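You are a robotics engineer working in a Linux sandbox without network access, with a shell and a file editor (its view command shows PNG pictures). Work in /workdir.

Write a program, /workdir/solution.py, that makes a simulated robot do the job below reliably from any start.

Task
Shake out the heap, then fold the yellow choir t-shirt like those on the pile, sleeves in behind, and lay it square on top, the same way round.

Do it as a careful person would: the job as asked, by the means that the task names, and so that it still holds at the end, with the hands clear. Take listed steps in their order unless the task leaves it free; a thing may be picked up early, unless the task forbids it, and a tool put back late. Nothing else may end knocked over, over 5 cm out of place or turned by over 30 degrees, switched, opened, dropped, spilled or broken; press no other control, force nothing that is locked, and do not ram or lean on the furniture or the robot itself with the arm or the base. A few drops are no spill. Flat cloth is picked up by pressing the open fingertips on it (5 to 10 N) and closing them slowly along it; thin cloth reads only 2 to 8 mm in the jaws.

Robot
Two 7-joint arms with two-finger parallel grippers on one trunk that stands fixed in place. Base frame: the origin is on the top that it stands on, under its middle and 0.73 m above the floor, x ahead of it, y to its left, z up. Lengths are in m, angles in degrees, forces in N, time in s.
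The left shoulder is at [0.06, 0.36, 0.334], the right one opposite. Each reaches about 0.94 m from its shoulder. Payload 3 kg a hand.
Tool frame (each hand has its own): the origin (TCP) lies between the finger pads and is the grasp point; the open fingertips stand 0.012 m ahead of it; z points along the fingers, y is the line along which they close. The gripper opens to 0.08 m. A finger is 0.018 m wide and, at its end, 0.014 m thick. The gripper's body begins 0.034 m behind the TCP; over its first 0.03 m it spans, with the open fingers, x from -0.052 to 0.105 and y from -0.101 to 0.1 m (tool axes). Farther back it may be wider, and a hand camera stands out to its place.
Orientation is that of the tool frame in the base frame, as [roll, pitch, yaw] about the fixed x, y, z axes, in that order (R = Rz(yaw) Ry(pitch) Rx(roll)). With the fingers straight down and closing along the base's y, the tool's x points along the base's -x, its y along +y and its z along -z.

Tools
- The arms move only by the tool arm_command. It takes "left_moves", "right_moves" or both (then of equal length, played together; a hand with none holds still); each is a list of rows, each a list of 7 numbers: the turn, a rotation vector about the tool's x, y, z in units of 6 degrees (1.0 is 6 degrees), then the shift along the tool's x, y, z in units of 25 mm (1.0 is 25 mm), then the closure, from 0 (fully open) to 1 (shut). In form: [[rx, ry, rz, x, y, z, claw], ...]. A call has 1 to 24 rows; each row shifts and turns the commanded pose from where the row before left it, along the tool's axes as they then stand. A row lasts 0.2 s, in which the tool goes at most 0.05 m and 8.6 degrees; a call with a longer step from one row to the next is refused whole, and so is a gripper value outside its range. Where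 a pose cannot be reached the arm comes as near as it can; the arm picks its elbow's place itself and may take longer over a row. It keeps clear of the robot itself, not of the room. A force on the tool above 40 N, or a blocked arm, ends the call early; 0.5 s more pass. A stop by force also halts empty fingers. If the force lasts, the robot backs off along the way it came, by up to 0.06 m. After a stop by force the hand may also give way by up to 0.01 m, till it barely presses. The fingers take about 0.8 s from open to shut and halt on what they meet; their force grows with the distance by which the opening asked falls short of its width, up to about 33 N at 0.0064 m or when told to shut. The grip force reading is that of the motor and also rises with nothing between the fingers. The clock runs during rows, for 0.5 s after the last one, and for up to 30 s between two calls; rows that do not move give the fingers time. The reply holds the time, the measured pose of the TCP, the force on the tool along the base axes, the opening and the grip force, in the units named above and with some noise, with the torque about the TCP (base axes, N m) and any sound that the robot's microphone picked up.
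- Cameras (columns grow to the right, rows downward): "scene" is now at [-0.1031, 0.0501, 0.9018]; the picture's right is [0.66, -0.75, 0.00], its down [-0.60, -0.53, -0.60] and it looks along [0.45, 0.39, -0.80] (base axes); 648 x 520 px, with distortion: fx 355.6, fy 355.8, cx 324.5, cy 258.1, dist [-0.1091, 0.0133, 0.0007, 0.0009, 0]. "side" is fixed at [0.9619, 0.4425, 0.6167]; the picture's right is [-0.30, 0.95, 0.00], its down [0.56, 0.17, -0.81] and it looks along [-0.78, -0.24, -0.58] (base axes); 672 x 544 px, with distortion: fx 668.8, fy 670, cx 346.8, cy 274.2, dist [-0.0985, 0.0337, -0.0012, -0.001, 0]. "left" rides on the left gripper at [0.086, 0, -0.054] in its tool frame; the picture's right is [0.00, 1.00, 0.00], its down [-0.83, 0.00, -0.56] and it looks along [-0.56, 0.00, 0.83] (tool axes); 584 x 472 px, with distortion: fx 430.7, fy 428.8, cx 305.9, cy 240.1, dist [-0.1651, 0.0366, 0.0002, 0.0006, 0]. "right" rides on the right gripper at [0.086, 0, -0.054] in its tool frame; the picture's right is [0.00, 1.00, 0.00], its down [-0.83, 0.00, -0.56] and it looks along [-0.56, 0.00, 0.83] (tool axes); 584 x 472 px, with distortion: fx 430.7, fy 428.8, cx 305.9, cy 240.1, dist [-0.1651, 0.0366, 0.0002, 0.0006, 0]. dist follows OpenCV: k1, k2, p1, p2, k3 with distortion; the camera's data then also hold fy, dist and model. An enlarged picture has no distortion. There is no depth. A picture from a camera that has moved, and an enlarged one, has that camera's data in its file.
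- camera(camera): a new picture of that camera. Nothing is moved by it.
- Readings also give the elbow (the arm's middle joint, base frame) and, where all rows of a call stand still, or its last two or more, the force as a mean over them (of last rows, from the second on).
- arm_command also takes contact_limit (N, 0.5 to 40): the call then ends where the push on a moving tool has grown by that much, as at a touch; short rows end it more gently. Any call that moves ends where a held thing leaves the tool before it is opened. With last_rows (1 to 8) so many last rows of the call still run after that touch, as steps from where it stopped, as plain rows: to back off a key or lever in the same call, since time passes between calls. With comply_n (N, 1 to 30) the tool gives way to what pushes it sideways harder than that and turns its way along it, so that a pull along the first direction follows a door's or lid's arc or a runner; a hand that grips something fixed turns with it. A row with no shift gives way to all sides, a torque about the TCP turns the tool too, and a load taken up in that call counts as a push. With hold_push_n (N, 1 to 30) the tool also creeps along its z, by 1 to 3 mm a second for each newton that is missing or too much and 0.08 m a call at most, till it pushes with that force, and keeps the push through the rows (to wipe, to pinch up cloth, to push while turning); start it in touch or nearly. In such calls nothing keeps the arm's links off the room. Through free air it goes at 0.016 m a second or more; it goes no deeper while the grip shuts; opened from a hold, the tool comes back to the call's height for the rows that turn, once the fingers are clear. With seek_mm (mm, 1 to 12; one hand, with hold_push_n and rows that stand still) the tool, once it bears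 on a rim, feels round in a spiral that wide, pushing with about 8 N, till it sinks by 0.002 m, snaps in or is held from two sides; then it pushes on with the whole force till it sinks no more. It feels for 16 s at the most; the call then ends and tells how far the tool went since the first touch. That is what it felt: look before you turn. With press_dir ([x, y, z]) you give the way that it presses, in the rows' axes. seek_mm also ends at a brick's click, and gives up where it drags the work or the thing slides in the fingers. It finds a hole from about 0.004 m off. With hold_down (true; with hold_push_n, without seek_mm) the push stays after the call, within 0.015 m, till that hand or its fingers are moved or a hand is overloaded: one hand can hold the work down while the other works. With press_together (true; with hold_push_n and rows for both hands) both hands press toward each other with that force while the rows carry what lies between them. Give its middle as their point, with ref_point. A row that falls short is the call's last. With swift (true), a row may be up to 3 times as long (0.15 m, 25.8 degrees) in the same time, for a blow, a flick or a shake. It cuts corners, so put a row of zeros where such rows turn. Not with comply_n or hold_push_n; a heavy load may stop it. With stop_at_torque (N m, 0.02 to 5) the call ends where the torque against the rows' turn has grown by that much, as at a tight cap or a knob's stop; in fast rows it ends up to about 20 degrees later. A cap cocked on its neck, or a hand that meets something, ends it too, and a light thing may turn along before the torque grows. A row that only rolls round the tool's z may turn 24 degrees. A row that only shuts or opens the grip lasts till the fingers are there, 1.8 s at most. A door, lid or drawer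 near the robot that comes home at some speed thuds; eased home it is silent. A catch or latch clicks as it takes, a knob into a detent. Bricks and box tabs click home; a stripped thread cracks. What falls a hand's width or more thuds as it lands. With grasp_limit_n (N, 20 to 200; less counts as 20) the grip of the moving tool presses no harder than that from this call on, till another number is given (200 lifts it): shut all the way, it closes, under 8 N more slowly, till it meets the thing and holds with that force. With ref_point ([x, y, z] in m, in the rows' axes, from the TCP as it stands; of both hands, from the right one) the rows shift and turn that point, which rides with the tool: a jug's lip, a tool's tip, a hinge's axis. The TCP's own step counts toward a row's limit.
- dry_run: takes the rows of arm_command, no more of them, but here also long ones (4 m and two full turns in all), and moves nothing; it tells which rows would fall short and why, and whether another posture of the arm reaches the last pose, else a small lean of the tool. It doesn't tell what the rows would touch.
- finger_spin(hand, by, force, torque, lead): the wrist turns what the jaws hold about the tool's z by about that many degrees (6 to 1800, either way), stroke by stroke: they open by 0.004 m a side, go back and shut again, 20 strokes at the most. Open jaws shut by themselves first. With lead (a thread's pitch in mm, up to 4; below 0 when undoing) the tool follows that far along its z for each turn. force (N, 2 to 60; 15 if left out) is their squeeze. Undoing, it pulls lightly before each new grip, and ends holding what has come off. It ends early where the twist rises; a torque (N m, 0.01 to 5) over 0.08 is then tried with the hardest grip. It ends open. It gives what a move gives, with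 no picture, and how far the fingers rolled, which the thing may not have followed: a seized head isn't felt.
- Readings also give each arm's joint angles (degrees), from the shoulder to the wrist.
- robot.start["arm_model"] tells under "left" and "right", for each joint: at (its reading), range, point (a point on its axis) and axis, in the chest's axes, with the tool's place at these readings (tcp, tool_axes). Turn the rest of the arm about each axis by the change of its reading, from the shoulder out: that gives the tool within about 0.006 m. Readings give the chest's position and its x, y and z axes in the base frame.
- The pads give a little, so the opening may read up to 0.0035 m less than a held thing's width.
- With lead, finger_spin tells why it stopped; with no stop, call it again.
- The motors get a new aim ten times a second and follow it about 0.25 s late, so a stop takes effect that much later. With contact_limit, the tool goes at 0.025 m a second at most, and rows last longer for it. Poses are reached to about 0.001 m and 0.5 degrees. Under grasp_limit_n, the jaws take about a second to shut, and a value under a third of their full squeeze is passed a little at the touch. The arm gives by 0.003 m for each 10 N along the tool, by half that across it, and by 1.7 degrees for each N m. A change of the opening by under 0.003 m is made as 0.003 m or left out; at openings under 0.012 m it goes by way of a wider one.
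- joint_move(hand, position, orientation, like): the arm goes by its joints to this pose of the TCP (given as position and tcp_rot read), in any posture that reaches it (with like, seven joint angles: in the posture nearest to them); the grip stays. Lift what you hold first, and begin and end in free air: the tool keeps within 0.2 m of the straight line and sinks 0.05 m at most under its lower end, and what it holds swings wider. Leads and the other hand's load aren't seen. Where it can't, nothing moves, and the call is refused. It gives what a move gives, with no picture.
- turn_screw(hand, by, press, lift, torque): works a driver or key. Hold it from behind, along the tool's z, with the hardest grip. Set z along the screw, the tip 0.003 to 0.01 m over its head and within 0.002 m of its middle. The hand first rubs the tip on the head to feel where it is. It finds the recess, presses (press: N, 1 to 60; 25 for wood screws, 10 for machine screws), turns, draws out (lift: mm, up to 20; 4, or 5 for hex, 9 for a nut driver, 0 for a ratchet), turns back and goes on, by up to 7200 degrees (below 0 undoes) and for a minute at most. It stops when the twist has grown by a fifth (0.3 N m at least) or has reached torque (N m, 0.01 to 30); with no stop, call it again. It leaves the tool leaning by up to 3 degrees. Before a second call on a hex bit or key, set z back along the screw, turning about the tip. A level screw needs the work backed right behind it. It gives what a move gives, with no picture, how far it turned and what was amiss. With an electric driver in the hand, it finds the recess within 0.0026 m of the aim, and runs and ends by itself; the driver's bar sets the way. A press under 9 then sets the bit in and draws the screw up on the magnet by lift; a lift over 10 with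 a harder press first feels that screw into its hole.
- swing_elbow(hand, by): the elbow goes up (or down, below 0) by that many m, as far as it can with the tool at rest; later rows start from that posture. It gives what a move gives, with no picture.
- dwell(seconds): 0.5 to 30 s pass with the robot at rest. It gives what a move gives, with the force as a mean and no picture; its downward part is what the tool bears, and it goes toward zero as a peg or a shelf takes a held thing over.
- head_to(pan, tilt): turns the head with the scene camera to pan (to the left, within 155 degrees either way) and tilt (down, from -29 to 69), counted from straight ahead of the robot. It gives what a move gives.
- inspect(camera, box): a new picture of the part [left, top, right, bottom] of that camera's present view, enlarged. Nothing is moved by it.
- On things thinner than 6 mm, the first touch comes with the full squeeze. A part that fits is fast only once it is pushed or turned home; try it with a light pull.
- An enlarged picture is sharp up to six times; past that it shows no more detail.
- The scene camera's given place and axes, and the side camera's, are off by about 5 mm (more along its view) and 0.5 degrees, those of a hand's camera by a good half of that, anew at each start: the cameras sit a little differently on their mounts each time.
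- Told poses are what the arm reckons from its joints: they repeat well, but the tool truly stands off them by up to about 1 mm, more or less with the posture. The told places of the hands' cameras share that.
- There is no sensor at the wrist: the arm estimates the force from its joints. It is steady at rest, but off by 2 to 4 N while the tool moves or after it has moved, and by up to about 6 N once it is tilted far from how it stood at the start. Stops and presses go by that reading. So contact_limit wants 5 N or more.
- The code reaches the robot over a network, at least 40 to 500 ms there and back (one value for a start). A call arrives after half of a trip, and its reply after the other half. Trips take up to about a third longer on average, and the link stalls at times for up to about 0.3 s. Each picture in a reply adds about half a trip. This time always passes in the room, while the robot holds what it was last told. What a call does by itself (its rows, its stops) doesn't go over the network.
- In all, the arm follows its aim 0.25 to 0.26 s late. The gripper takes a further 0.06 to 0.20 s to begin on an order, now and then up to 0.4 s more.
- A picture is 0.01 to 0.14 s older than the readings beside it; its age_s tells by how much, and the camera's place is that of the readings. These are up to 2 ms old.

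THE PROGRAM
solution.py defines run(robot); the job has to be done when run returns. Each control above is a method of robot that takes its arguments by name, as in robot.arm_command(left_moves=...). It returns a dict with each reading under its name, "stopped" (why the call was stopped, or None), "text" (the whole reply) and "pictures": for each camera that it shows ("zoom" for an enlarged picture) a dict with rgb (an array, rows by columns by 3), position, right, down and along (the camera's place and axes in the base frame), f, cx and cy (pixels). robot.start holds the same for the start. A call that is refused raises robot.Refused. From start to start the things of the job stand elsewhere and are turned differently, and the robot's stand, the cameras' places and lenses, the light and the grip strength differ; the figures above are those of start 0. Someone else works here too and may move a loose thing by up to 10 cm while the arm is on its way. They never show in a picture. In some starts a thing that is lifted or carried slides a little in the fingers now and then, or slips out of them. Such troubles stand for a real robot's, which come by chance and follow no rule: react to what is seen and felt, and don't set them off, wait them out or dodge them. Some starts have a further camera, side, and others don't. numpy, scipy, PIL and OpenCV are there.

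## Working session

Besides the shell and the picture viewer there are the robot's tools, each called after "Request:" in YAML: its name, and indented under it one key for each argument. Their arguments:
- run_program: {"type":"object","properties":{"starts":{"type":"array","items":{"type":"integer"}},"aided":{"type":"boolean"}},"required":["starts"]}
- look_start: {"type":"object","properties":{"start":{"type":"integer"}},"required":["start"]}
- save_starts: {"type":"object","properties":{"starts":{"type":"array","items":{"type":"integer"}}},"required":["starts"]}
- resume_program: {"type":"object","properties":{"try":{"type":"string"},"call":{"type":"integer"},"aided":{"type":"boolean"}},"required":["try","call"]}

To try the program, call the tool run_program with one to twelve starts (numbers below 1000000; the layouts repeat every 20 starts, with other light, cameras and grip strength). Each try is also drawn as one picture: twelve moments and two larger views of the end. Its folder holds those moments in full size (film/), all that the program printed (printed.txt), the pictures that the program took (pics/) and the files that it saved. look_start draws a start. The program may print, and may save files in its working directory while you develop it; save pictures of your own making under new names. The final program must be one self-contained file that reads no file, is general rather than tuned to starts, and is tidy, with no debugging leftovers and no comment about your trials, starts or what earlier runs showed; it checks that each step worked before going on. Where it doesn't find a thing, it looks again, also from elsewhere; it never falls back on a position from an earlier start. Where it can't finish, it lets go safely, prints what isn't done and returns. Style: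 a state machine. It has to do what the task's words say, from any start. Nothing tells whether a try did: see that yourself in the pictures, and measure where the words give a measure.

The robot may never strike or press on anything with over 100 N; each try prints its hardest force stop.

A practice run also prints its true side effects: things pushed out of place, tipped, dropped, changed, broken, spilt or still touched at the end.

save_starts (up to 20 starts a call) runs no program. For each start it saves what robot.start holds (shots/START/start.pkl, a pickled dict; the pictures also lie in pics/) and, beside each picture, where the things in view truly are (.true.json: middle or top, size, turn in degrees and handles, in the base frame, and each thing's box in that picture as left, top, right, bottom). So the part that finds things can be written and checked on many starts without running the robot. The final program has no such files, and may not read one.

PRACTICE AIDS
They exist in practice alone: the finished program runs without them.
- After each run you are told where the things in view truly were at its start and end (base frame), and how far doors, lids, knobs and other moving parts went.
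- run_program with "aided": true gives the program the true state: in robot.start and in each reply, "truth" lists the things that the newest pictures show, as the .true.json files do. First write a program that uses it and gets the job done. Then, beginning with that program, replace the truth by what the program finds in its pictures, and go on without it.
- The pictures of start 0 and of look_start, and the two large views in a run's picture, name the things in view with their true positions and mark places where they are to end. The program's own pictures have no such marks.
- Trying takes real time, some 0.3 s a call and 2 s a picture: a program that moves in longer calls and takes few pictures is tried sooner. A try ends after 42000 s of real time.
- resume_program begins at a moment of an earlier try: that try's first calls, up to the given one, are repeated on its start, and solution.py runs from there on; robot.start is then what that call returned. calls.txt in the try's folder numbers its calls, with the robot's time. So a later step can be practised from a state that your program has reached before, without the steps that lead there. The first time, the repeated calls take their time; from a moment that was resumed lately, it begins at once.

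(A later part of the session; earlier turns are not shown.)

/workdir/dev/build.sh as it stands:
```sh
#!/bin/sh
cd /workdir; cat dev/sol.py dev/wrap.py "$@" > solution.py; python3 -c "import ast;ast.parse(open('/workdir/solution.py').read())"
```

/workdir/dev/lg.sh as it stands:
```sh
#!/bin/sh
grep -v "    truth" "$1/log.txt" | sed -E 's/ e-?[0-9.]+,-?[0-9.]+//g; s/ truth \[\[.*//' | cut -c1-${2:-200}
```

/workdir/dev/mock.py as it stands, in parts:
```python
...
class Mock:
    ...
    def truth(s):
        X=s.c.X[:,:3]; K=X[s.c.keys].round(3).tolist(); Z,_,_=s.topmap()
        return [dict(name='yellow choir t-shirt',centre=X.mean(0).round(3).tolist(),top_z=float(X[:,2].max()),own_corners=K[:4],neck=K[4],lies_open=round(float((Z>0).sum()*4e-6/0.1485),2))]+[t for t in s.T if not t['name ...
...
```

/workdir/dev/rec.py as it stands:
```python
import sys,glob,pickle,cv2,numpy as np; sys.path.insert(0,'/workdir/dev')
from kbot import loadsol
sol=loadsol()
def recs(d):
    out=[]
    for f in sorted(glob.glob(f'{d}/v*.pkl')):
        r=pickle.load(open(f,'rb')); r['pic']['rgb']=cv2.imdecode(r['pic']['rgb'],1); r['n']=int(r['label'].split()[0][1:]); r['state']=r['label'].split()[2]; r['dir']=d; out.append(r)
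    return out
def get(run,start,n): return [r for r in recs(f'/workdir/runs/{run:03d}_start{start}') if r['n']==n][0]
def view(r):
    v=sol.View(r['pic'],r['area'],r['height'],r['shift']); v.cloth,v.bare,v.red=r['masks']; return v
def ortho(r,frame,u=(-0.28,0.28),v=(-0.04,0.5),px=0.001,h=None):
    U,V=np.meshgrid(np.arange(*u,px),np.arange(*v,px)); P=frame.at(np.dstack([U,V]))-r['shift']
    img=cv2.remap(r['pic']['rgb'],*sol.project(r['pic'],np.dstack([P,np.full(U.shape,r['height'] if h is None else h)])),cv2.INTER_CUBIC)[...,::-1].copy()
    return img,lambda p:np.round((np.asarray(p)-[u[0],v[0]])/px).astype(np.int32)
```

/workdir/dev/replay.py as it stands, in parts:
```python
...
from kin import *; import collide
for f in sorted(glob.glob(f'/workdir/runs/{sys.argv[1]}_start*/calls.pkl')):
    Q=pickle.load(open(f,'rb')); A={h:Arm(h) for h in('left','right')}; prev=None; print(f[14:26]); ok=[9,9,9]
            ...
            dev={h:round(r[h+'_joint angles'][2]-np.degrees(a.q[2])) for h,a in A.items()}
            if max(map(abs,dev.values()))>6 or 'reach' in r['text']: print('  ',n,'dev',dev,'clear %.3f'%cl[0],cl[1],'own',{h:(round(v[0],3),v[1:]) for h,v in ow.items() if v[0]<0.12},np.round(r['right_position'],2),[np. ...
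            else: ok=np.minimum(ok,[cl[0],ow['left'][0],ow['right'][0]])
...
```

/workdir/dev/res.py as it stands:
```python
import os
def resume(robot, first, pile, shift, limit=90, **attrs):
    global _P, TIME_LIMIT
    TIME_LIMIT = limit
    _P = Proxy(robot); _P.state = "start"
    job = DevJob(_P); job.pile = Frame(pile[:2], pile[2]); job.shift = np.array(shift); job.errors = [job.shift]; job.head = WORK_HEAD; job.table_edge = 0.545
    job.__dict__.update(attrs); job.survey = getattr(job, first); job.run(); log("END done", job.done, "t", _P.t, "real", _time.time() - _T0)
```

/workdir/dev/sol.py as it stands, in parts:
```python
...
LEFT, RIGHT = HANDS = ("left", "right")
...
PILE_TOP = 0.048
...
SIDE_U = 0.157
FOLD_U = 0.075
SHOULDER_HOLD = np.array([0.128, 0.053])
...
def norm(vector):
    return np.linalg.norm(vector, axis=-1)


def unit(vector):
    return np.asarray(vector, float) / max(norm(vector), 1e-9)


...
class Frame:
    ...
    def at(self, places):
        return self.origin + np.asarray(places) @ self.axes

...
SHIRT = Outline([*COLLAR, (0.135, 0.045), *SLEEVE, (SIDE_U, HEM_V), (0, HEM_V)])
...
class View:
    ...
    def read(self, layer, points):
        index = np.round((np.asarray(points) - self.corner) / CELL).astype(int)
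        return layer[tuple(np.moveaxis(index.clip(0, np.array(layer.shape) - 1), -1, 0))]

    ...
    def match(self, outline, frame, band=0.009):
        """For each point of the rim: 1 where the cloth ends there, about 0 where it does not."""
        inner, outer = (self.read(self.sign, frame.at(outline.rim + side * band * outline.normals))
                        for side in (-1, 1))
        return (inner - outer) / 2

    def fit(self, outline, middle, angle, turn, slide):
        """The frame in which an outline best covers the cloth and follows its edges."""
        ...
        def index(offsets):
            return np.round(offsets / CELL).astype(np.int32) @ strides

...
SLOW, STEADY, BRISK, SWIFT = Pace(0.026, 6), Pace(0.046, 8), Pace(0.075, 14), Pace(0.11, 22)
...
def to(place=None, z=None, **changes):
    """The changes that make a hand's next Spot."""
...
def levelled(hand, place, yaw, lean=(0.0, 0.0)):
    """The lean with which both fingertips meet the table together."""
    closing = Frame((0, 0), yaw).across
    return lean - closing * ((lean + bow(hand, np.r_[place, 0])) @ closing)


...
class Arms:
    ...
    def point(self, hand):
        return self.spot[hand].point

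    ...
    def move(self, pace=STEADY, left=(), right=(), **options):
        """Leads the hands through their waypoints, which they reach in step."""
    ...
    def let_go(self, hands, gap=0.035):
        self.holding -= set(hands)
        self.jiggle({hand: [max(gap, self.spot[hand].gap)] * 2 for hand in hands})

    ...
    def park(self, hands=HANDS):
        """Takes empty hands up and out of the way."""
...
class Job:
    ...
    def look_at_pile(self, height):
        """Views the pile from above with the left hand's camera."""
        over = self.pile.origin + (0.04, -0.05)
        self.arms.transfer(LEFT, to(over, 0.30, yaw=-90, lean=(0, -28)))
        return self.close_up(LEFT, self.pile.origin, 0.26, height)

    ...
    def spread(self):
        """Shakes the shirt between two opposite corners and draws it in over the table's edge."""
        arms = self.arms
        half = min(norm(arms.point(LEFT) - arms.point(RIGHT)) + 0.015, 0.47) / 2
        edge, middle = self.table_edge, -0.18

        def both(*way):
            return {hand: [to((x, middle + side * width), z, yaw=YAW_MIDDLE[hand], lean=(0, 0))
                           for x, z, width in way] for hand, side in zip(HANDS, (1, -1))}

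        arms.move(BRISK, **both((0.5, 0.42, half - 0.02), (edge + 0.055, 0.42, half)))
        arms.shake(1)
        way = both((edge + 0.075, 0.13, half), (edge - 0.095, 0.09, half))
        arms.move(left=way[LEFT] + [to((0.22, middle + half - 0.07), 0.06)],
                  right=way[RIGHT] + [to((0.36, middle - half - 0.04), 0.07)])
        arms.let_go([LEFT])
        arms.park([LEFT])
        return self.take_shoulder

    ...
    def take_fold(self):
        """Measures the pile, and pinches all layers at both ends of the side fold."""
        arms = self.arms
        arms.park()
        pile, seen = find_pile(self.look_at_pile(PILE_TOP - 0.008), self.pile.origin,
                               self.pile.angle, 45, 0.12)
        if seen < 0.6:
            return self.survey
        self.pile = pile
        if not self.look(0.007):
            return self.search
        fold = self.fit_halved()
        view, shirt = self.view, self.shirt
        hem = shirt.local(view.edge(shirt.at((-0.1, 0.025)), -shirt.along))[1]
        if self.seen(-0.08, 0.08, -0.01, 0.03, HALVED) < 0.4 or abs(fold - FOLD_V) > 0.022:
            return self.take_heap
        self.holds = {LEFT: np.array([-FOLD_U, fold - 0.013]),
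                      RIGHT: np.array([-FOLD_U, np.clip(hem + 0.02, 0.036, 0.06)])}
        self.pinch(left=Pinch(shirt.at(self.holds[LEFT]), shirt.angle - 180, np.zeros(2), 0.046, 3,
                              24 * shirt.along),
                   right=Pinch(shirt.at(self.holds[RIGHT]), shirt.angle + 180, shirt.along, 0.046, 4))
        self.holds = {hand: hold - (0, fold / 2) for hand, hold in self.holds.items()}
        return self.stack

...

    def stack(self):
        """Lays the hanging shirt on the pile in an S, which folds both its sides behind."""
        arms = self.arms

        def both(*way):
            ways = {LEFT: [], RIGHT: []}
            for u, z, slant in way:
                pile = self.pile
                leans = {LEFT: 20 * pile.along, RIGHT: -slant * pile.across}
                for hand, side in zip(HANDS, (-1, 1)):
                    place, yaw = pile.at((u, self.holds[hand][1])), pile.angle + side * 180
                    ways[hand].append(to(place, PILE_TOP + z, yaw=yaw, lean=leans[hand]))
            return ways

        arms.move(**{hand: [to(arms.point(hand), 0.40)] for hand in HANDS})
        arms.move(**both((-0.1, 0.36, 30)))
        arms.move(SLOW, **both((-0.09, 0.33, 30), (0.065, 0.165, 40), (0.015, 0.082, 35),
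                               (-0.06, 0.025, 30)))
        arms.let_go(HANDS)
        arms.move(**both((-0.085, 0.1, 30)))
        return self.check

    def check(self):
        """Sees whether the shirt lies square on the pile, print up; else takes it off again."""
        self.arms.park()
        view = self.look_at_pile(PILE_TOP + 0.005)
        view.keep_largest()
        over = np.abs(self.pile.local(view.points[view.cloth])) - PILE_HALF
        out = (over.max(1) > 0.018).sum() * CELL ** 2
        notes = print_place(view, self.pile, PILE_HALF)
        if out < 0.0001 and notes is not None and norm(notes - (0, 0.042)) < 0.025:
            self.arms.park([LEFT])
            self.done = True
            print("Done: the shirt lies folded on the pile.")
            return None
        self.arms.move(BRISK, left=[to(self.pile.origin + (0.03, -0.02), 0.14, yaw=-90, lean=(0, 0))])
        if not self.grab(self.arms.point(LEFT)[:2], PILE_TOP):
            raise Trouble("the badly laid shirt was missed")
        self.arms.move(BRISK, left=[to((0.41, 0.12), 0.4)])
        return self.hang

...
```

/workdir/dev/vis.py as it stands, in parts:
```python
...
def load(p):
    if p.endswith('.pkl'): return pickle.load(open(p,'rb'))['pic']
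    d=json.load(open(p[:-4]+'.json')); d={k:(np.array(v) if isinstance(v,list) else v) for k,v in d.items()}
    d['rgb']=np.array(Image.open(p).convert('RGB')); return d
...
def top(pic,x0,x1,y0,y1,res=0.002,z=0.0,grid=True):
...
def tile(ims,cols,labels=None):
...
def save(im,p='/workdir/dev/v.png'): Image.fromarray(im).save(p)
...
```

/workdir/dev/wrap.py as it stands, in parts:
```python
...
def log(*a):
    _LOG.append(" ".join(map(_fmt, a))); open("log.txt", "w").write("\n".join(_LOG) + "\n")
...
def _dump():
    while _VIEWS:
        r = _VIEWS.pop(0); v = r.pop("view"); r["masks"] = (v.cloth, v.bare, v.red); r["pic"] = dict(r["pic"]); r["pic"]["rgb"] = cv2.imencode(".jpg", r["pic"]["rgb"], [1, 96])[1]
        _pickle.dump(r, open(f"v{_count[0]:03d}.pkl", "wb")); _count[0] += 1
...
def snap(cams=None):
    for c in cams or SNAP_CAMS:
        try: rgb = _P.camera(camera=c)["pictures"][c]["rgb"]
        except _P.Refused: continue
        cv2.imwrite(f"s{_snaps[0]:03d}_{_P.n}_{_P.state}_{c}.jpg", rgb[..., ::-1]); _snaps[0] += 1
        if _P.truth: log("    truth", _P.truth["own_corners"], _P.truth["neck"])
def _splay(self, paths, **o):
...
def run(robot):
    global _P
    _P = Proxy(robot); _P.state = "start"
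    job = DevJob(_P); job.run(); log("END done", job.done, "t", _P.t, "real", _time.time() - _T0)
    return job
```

```bash
cd /workdir; python3 - <<'EOF'
import re
s=open('dev/sol.py').read()
a=s.index('    def stack(self):'); b=s.index('    def check(self):')
s=s[:a]+'''    def stack(self):
        """Lays the hanging shirt on the pile in an S, which folds both its sides behind."""
        arms, pile = self.arms, self.pile

        def both(*way):
            ways = {LEFT: [], RIGHT: []}
            for u, z in way:
                share = np.interp(u, [-0.066, 0.095], [0, 1])
                leans = {LEFT: (26 + 3 * share, 10 * share),
                         RIGHT: (-14 + 10 * share, -8 - 18 * share)}
                for hand, side in zip(HANDS, (-1, 1)):
                    ways[hand].append(to(pile.at((u, self.holds[hand][1])), PILE_TOP + z,
                                         yaw=pile.angle + side * 180, lean=leans[hand]))
            return ways

        arms.move(**{hand: [to(arms.point(hand), 0.38)] for hand in HANDS})
        arms.move(**both((-0.13, 0.33)))
        arms.move(SLOW, **both((-0.075, 0.23), (-0.01, 0.14), (0.04, 0.15), (0.098, 0.2)))
        arms.move(SLOW, **both((0.065, 0.135), (0.005, 0.088), (-0.066, 0.028)))
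        arms.let_go(HANDS)
        arms.move(**both((-0.08, 0.1)))
        return self.check

'''+s[b:]
s=s.replace("FOLD_U = 0.075","FOLD_U = 0.085")
s=s.replace("np.zeros(2), 0.046, 3,","np.zeros(2), 0.056, 2,").replace("shirt.along, 0.046, 4))","shirt.along, 0.05, 4))")
open('dev/sol.py','w').write(s)
w=open('dev/wrap.py').read()
w=w.replace('''log("    truth", _P.truth["own_corners"], _P.truth["neck"])''','''log("    truth", _P.truth["own_corners"], _P.truth["neck"], "centre", _P.truth["centre"], "top", _P.truth["top_z"], "corners", _P.truth["corners"])''')
open('dev/wrap.py','w').write(w)
r=open('dev/res.py').read()
r=r.rstrip('\n')+"\n    return job\n"; open('dev/res.py','w').write(r)
EOF
cat > dev/extra.py <<'EOF'
SNAP_IN, SNAP_ROWS, STOP_AT = ("stack",), 12, ("recover", "take_heap", "take_hem", "take_side", "hang", "check")
def run(robot):
    job = resume(robot, "assess", (0.306, 0.203, 5.0), (-0.002, -0.001), sleeves_behind=True)
    arms, pile = job.arms, job.pile
    _P.state = "see"
    arms.park([RIGHT]); job.look_at_pile(0.06); snap(("side",)); _dump()
    for u, v in ((0.07, 0.07), (0.07, -0.055), (-0.075, 0.07)):
        p = pile.at((u, v)); yaw = pile.angle - 90
        arms.move(BRISK, left=[to(p, 0.115, yaw=yaw, gap=0.04, lean=levelled(LEFT, p, yaw))])
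        arms.move(left=[to(p, 0.06)], contact_limit=8)
        arms.move(left=[to(p, 0.12)])
    job.look_at_pile(0.06); snap(("side",)); _dump()
    arms.park()
EOF
dev/build.sh dev/res.py dev/extra.py; cd dev; python3 keval.py "range(20)"
```

```text
park0     meet    4@3 (8,8) own   99@18 wall    1@18 shelf  209@12 err    0@0  rate    0@0  l3    0@0  r3    0@0  jm 40
inward    meet  157@5 (6,1) own  101@4  wall   90@0  shelf  207@12 err    0@0  rate   12@5  l3   11@5  r3  -19@5  jm 0
park1     meet  131@5 (8,1) own   95@5  wall   99@0  shelf  209@12 err    0@14 rate   19@5  l3   10@5  r3  -18@5  jm 40
side      meet  178@5 (6,5) own  193@0  wall  148@0  shelf  209@12 err    0@9  rate   15@7  l3   -7@5  r3    0@18 jm 20
outward   meet   59@5 (8,1) own   30@14 wall    7@1  shelf  208@14 err    0@0  rate   17@0  l3   23@1  r3  -26@5  jm 0
park2     meet  171@5 (6,5) own  193@0  wall  133@18 shelf  209@12 err    0@16 rate   13@0  l3    9@1  r3  -16@5  jm 40
halve     meet   13@5 (5,6) own   67@13 wall   70@5  shelf   94@16 err    0@7  rate   30@5  l3  -11@11 r3  -45@6  jm 20
fold      meet    7@5 (5,6) own   98@5  wall   88@0  shelf  182@5  err    0@5  rate   26@5  l3   25@6  r3  -51@6  jm 66
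stack     meet   12@5 (5,6) own   98@0  wall   51@5  shelf  106@15 err    0@13 rate   23@5  l3   27@5  r3   53@5  jm 0
park3     meet   42@13(8,9) own  182@5  wall  133@18 shelf  209@12 err    0@0  rate    0@0  l3    0@0  r3    0@0  jm 80
```

Request:
resume_program:
  try: "013_start0"
  call: 63
  aided: true

```text
start 0: the program crashed; ended at 192 s after 42 calls; force stops 0; side effects: none; picture: runs/017_start0/film.png
truly, at the start (base frame, m): yellow choir t-shirt middle [0.422, 0.481, 0.03], its own corners (two of the hem, then the upper outer ends) [[0.432, 0.512, 0.002], [0.444, 0.454, 0.002], [0.433, 0.37, 0.001], [0.373, 0.517, 0.001]], the middle of its top edge [0.415, 0.463, 0.052], 20% lying open; folded choir t-shirt middle [0.306, 0.203, 0.037], turned 95.0 degrees; folded choir t-shirt middle [0.303, 0.199, 0.016], turned 93.0 degrees; shirt board middle [0.307, 0.202, 0.003], turned 94.0 degrees
truly, at the end (base frame, m): yellow choir t-shirt middle [0.319, 0.208, 0.06], its own corners (two of the hem, then the upper outer ends) [[0.224, 0.174, 0.049], [0.245, 0.219, 0.057], [0.28, 0.16, 0.049], [0.293, 0.245, 0.057]], the middle of its top edge [0.207, 0.196, 0.049], 28% lying open; folded choir t-shirt middle [0.306, 0.203, 0.037], turned 95.0 degrees; folded choir t-shirt middle [0.303, 0.199, 0.016], turned 93.0 degrees; shirt board middle [0.307, 0.202, 0.003], turned 94.0 degrees
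Traceback (most recent call last):
  File "solution.py", line 1133, in run
    arms.move(BRISK, left=[to(p, 0.115, yaw=yaw, gap=0.04, lean=levelled(LEFT, p, yaw))])
    ~~~~~~~~~^^^^^^^^^^^^^^^^^^^^^^^^^^^^^^^^^^^^^^^^^^^^^^^^^^^^^^^^^^^^^^^^^^^^^^^^^^^^
  File "solution.py", line 437, in move
    self.play({hand: path[1:] for hand, path in paths.items()}, **options)
    ~~~~~~~~~^^^^^^^^^^^^^^^^^^^^^^^^^^^^^^^^^^^^^^^^^^^^^^^^^^^^^^^^^^^^^
  File "solution.py", line 1105, in _splay
    if _P.state not in SNAP_IN or not self.holding: return _play(self, paths, **o)
                                                           ~~~~~^^^^^^^^^^^^^^^^^^
  File "solution.py", line 415, in play
    raise Trouble("an arm fell short")
<run_path>.Trouble: an arm fell short
```

```bash
cd /workdir; dev/lg.sh runs/017_start0 330 | tail -24; grep "    truth" runs/017_start0/log.txt | tail -2; ls runs/017_start0/pics | grep png | tail -5; python3 - <<'EOF'
import cv2,glob,numpy as np
d='/workdir/runs/017_start0'
S=sorted(glob.glob(d+'/s[0-9]*.jpg'))[-3:]
T=[cv2.resize(cv2.imread(f)[120:440,140:460],(560,560),interpolation=cv2.INTER_CUBIC) for f in S]
L=sorted(glob.glob(d+'/pics/*left.png'))[-1]
T.append(cv2.resize(cv2.imread(L)[0:400,70:470],(560,560),interpolation=cv2.INTER_CUBIC))
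cv2.imwrite('/workdir/dev/v2.png',np.vstack([np.hstack(T[:2]),np.hstack(T[2:])]))
EOF
```

```text
    pinch left [0.492, -0.184] yaw -178.0
    pinch right [0.317, -0.191] yaw 182.0
  #17 t=148.7 r=290 a | l6 [0.492, -0.185, 0.11] F[0.5, -0.2, 2.1] g55.9 q3=32 | r6 [0.317, -0.19, 0.109] F[1.6, 0.4, 1.5] g49.7 q3=-8
  #18 t=150.0 r=292 j | l0 [0.492, -0.186, 0.11] F[0.3, -0.8, 1.4] g55.9 q3=21
    offset [-0.004, 0.0] agree 0.995
    offset [0.002, 0.0] agree 0.99
  #21 t=152.4 r=311 a | l4 [0.492, -0.184, 0.021] F[1.1, 0.7, 2.2] g55.9 q3=21 | r4 [0.318, -0.19, 0.02] F[-1.2, 1.3, 1.9] g49.7 q3=4
  #22 t=155.5 r=365 a | l12 [0.49, -0.184, 0.018] F[-0.6, -0.6, 6.8] g7.8 q3=21 | r12 [0.318, -0.19, 0.017] F[-1.5, 1.8, 7.7] g6.5 q3=5
== stack after #22 t=155.5 holding=['left', 'right']
  #23 t=158.7 r=414 a | l8 [0.49, -0.184, 0.376] F[1.4, 0.2, 0.7] g7.6 q3=27 | r8 [0.318, -0.189, 0.378] F[-0.6, 0.6, 0.2] g6.2 q3=-8
  #25 t=161.8 r=454 a | l6 [0.42, 0.082, 0.379] F[2.5, -1.0, 1.0] g7.6 q3=23 | r6 [0.248, 0.064, 0.378] F[-1.9, 0.1, -0.4] g6.2 q3=18
  #27 t=164.7 r=493 a | l8 [0.41, 0.177, 0.224] F[1.4, -1.0, 0.4] g7.6 q3=18 | r8 [0.236, 0.158, 0.224] F[-0.4, -0.3, 1.7] g6.2 q3=25
  #29 t=167.9 r=549 a | l7 [0.398, 0.309, 0.248] F[-0.2, 0.8, 0.1] g7.6 q3=7 | r7 [0.223, 0.292, 0.248] F[-0.5, 0.7, 1.8] g6.2 q3=31
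  #31 t=171.8 r=629 a | l10 [0.413, 0.147, 0.077] F[1.8, 1.0, -1.1] g7.6 q3=17 | r10 [0.241, 0.128, 0.076] F[-1.4, 1.1, 1.5] g6.2 q3=5
  #33 t=173.3 r=671 a | l2 [0.412, 0.147, 0.077] F[1.7, 0.0, -1.1] g34.6 q3=17 | r2 [0.241, 0.128, 0.076] F[-0.9, -0.5, 0.9] g35.4 q3=5
  #34 t=174.5 r=695 a | l2 [0.416, 0.133, 0.148] F[0.7, 0.0, 1.3] g34.6 q3=19 | r2 [0.241, 0.114, 0.149] F[-1.2, 1.1, -0.5] g35.4 q3=13
== check after #34 t=174.5 holding=[]
END done True t 174.5 real 695.321
  #35 t=177.9 r=705 j | r0 [0.421, -0.549, 0.25] F[0.3, 1.1, 0.8] g35.4 q3=-22
  #36 t=181.4 r=714 j | l0 [0.343, 0.152, 0.3] F[1.8, 0.6, -0.5] g34.6 q3=27
  #39 t=183.9 r=723 a | l3 [0.366, 0.278, 0.115] F[0.9, -0.2, -0.2] g40.5 q3=2
  #40 t=187.0 r=822 a | l2 [0.366, 0.278, 0.069] F[2.1, -1.4, 3.1] g39.7 q3=2 stopped in row 2 (left hand): the force on the tool changed by as much as was asked; the commanded pose now lies on the row's line, as far along as the tool got
  #41 t=188.1 r=846 a | l2 [0.365, 0.278, 0.119] F[2.1, 0.6, 0.4] g39.7 q3=2
  #42 t=192.3 r=855 a | l2 [0.287, 0.27, 0.116] F[1.6, -0.5, 1.2] g39.7 q3=93 left hand out of reach, approached as far as the arm can: row 2 (row 2: joint 4 at its end (1 is at the shoulder); short by 0.045 m and 7.0 degrees)
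    truth [[0.224, 0.173, 0.049], [0.244, 0.218, 0.055], [0.28, 0.16, 0.049], [0.292, 0.245, 0.056]] [0.207, 0.19, 0.049] centre [0.318, 0.206, 0.062] top 0.092 corners [[0.204, 0.291, 0.057], [0.199, 0.135, 0.052], [0.423, 0.147, 0.057], [0.415, 0.279, 0.075]]
    truth [[0.224, 0.174, 0.049], [0.244, 0.218, 0.056], [0.28, 0.16, 0.049], [0.292, 0.245, 0.056]] [0.206, 0.193, 0.049] centre [0.318, 0.207, 0.061] top 0.092 corners [[0.204, 0.294, 0.058], [0.215, 0.116, 0.065], [0.418, 0.132, 0.066], [0.414, 0.282, 0.074]]
115_side.png
117_side.png
120_side.png
126_left.png
127_side.png
```

View /workdir/dev/v2.png

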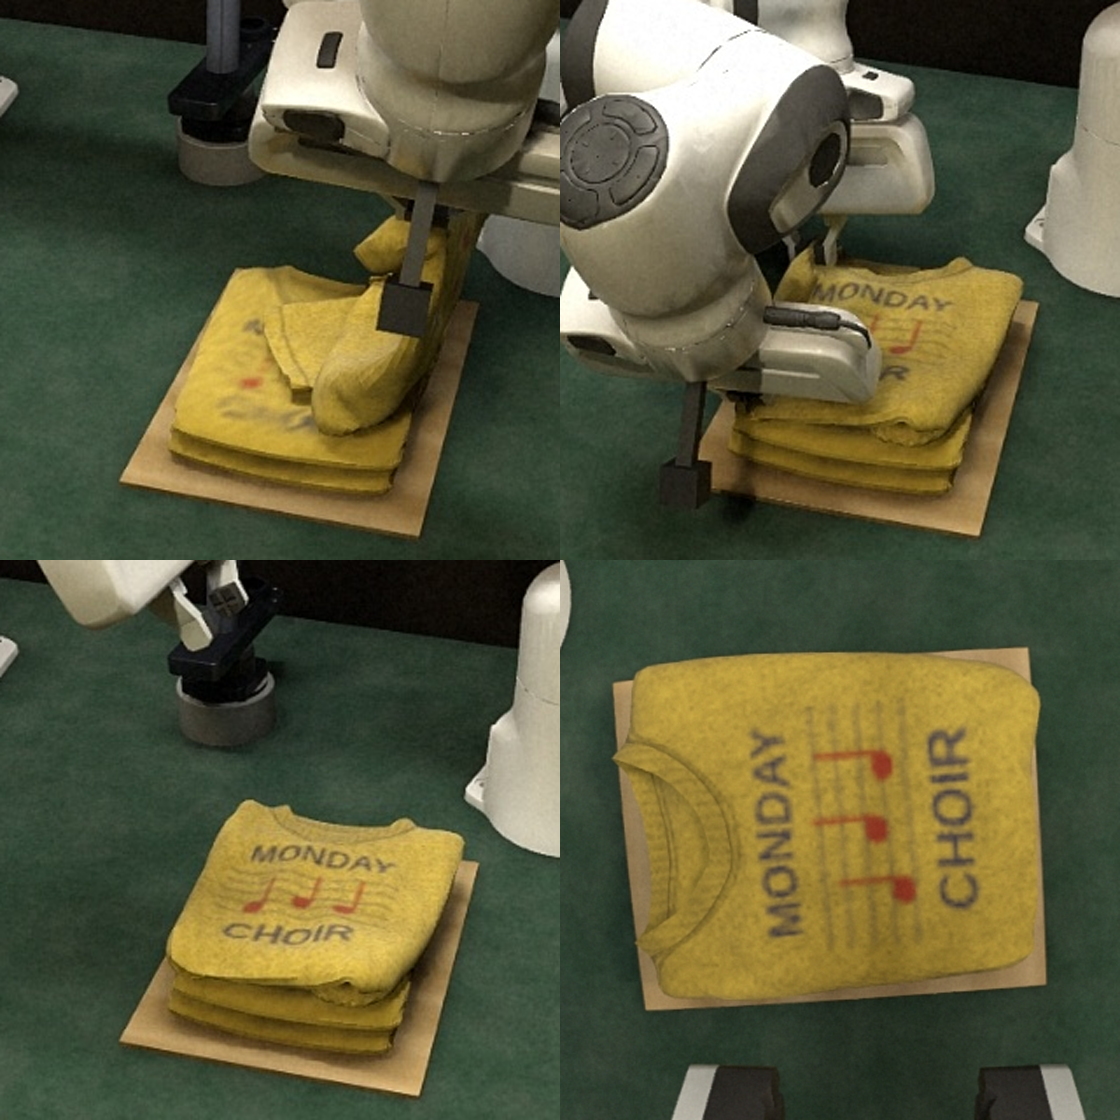

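```bash
cd /workdir; ls runs/017_start0/film; tail -16 runs/017_start0/calls.txt | tr '\n' ';'; python3 - <<'EOF'
import cv2,numpy as np
im=cv2.imread('/workdir/runs/017_start0/film.png'); cv2.imwrite('/workdir/dev/v2.png',im[600:])
EOF
```

```text
00_119s.png
01_125s.png
02_136s.png
03_136s.png
04_144s.png
05_152s.png
06_162s.png
07_172s.png
08_181s.png
09_181s.png
10_192s.png
11_192s.png
90 164.7 s arm_command;91 164.9 s camera;92 167.9 s arm_command;93 168.2 s camera;94 171.8 s arm_command;95 172.0 s camera;96 173.3 s arm_command;97 174.5 s arm_command;98 177.9 s joint_move;99 181.4 s joint_move;100 181.6 s camera;101 182.0 s camera;102 183.9 s arm_command;103 187.0 s arm_command;104 188.1 s arm_command;105 192.3 s arm_command;
```

View /workdir/dev/v2.png

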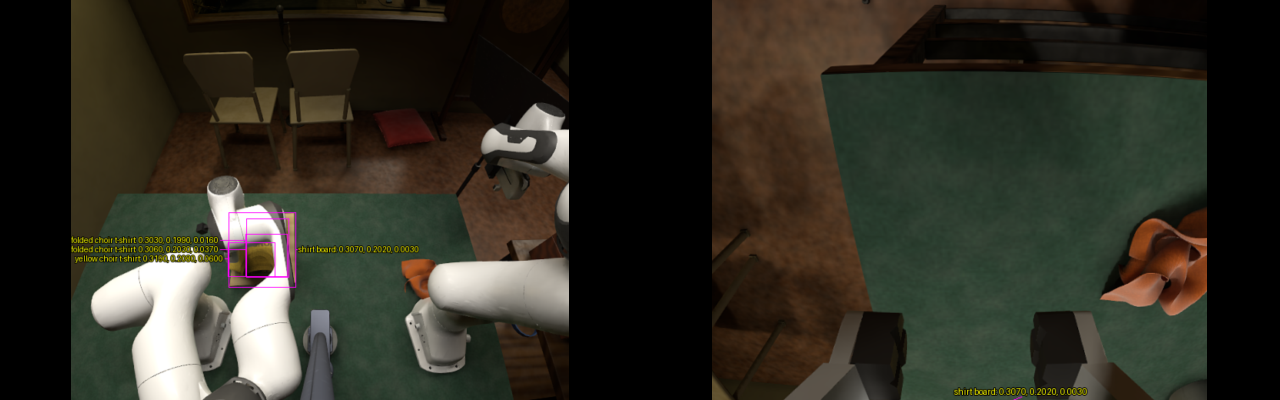

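```bash
cd /workdir/dev; cat > /tmp/t.py <<'EOF'
import sys; sys.path.insert(0,'/workdir/dev')
from rec import *
from vis import top,tile,save
ims=[];labs=[]
for d in sorted(glob.glob('/workdir/runs/013_start*')):
    for r in recs(d):
        if r['state']=='take_shoulder' and r['area'][0][0]==0.06:
            im=top(r['pic'],0.1,0.6,-0.55,0.12,res=0.0018,z=0.003,grid=False)
            T=r['truth']
            if T:
                for k,p in enumerate(T['own_corners']+[T['neck']]):
                    c=(int((0.12-p[1])/0.0018),int((0.6-p[0])/0.0018)); cv2.putText(im,'HhSsN'[k],(c[0]-4,c[1]+4),0,0.5,(255,0,255),2)
            ims.append(im); labs.append(d.split('_start')[1]+' '+r['label'][:9])
save(tile(ims,5,labs))
EOF
python3 /tmp/t.py
```

```text
(no output)
```

View /workdir/dev/v.png

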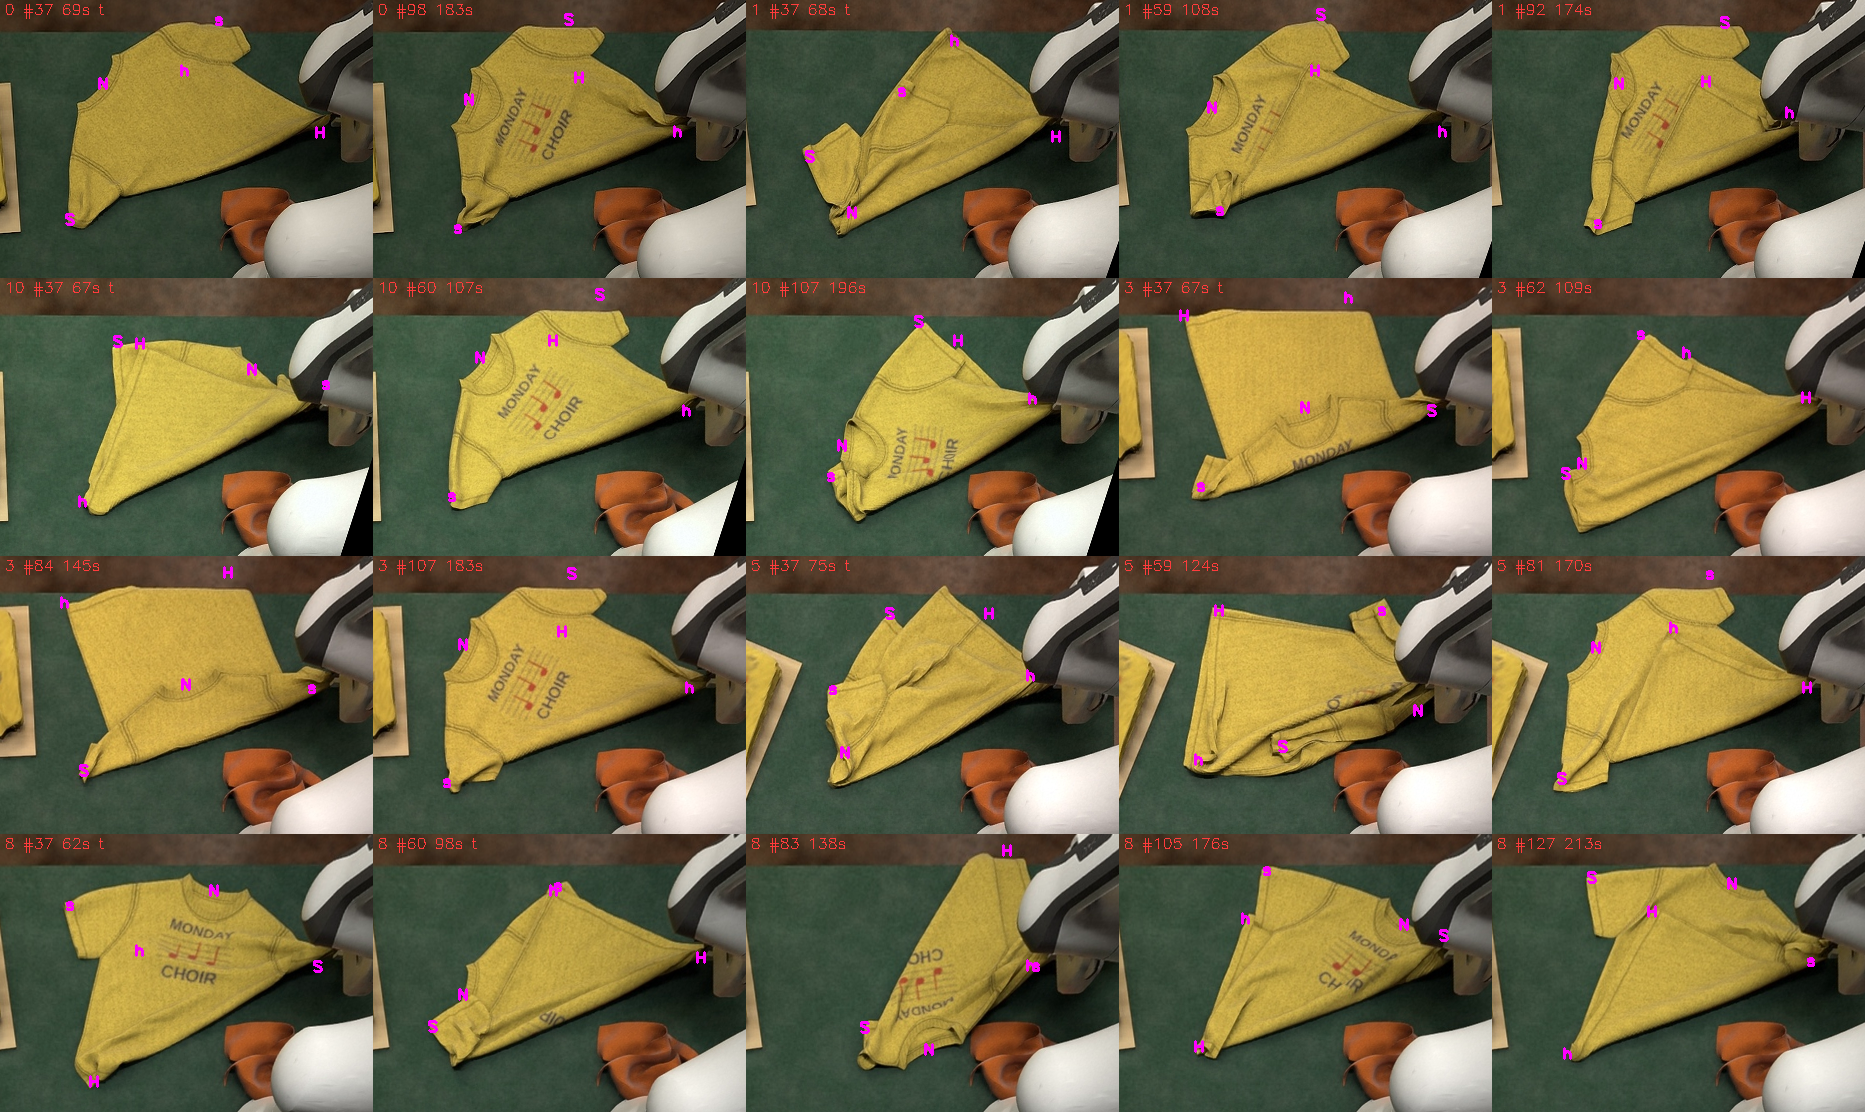

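```bash
cd /workdir/dev; cat > spr.py <<'EOF'
import sys; sys.path.insert(0,'/workdir/dev')
from rec import *
from vis import top,tile,save
ims=[];labs=[]
px=lambda p:(int((0.12-p[1])/0.0018),int((0.6-p[0])/0.0018))
for d in [x for a in sys.argv[1:] for x in sorted(glob.glob(f'/workdir/runs/{a}_start*'))]:
    C=pickle.load(open(d+'/calls.pkl','rb'))
    for r in recs(d):
        if r['state']=='take_shoulder' and r['area'][0][0]==0.06:
            v=view(r); im=top(r['pic'],0.1,0.6,-0.55,0.12,res=0.0018,z=0.003,grid=False)
            R=np.array([c for c in C if c[0]==r['n']][0][3]['right_position'])
            P=v.points[v.cloth]; dist=np.hypot(sol.norm(P-R[:2]),R[2]-0.012); ang=np.degrees(np.arctan2(P[:,0]-R[0],P[:,1]-R[1]))
            L=P[np.argmax(P@[-0.6,0.8])]; n=sol.unit(L-R[:2]); n=np.array([n[1],-n[0]]); k=np.argmax((P-R[:2])@n); far=P[k]
            ring=np.abs(dist-0.385)<0.003; sh=P[ring][np.argmax(ang[ring])] if ring.any() else L
            f=v.fit(sol.SHIRT,P.mean(0),0,180,0.12); m=v.match(sol.SHIRT,f).mean()
            cv2.polylines(im,[np.array([px(p) for p in f.at(sol.SHIRT.ring)])],True,(0,255,255),1)
            cv2.circle(im,px(sh),5,(255,0,0),2); cv2.circle(im,px(far),4,(255,255,255),1)
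            T=r['truth']
            if T:
                for j,p in enumerate(T['own_corners']+[T['neck']]): cv2.putText(im,'HhSsN'[j],(px(p)[0]-4,px(p)[1]+4),0,0.5,(255,0,255),2)
            ims.append(im); labs.append(d.split('_start')[1]+' '+r['label'][:4]+f' far{dist[k]*1000:.0f} h{(far-R[:2])@n*1000:.0f} a{v.area*1000:.0f} m{m:.2f}')
save(tile(ims,5,labs))
EOF
python3 spr.py 013
```

```text
Traceback (most recent call last):
  File "/workdir/dev/spr.py", line 11, in <module>
    R=np.array([c for c in C if c[0]==r['n']][0][3]['right_position'])
               ~~~~~~~~~~~~~~~~~~~~~~~~~~~~~~~~~~~~^^^^^^^^^^^^^^^^^^
KeyError: 'right_position'
```

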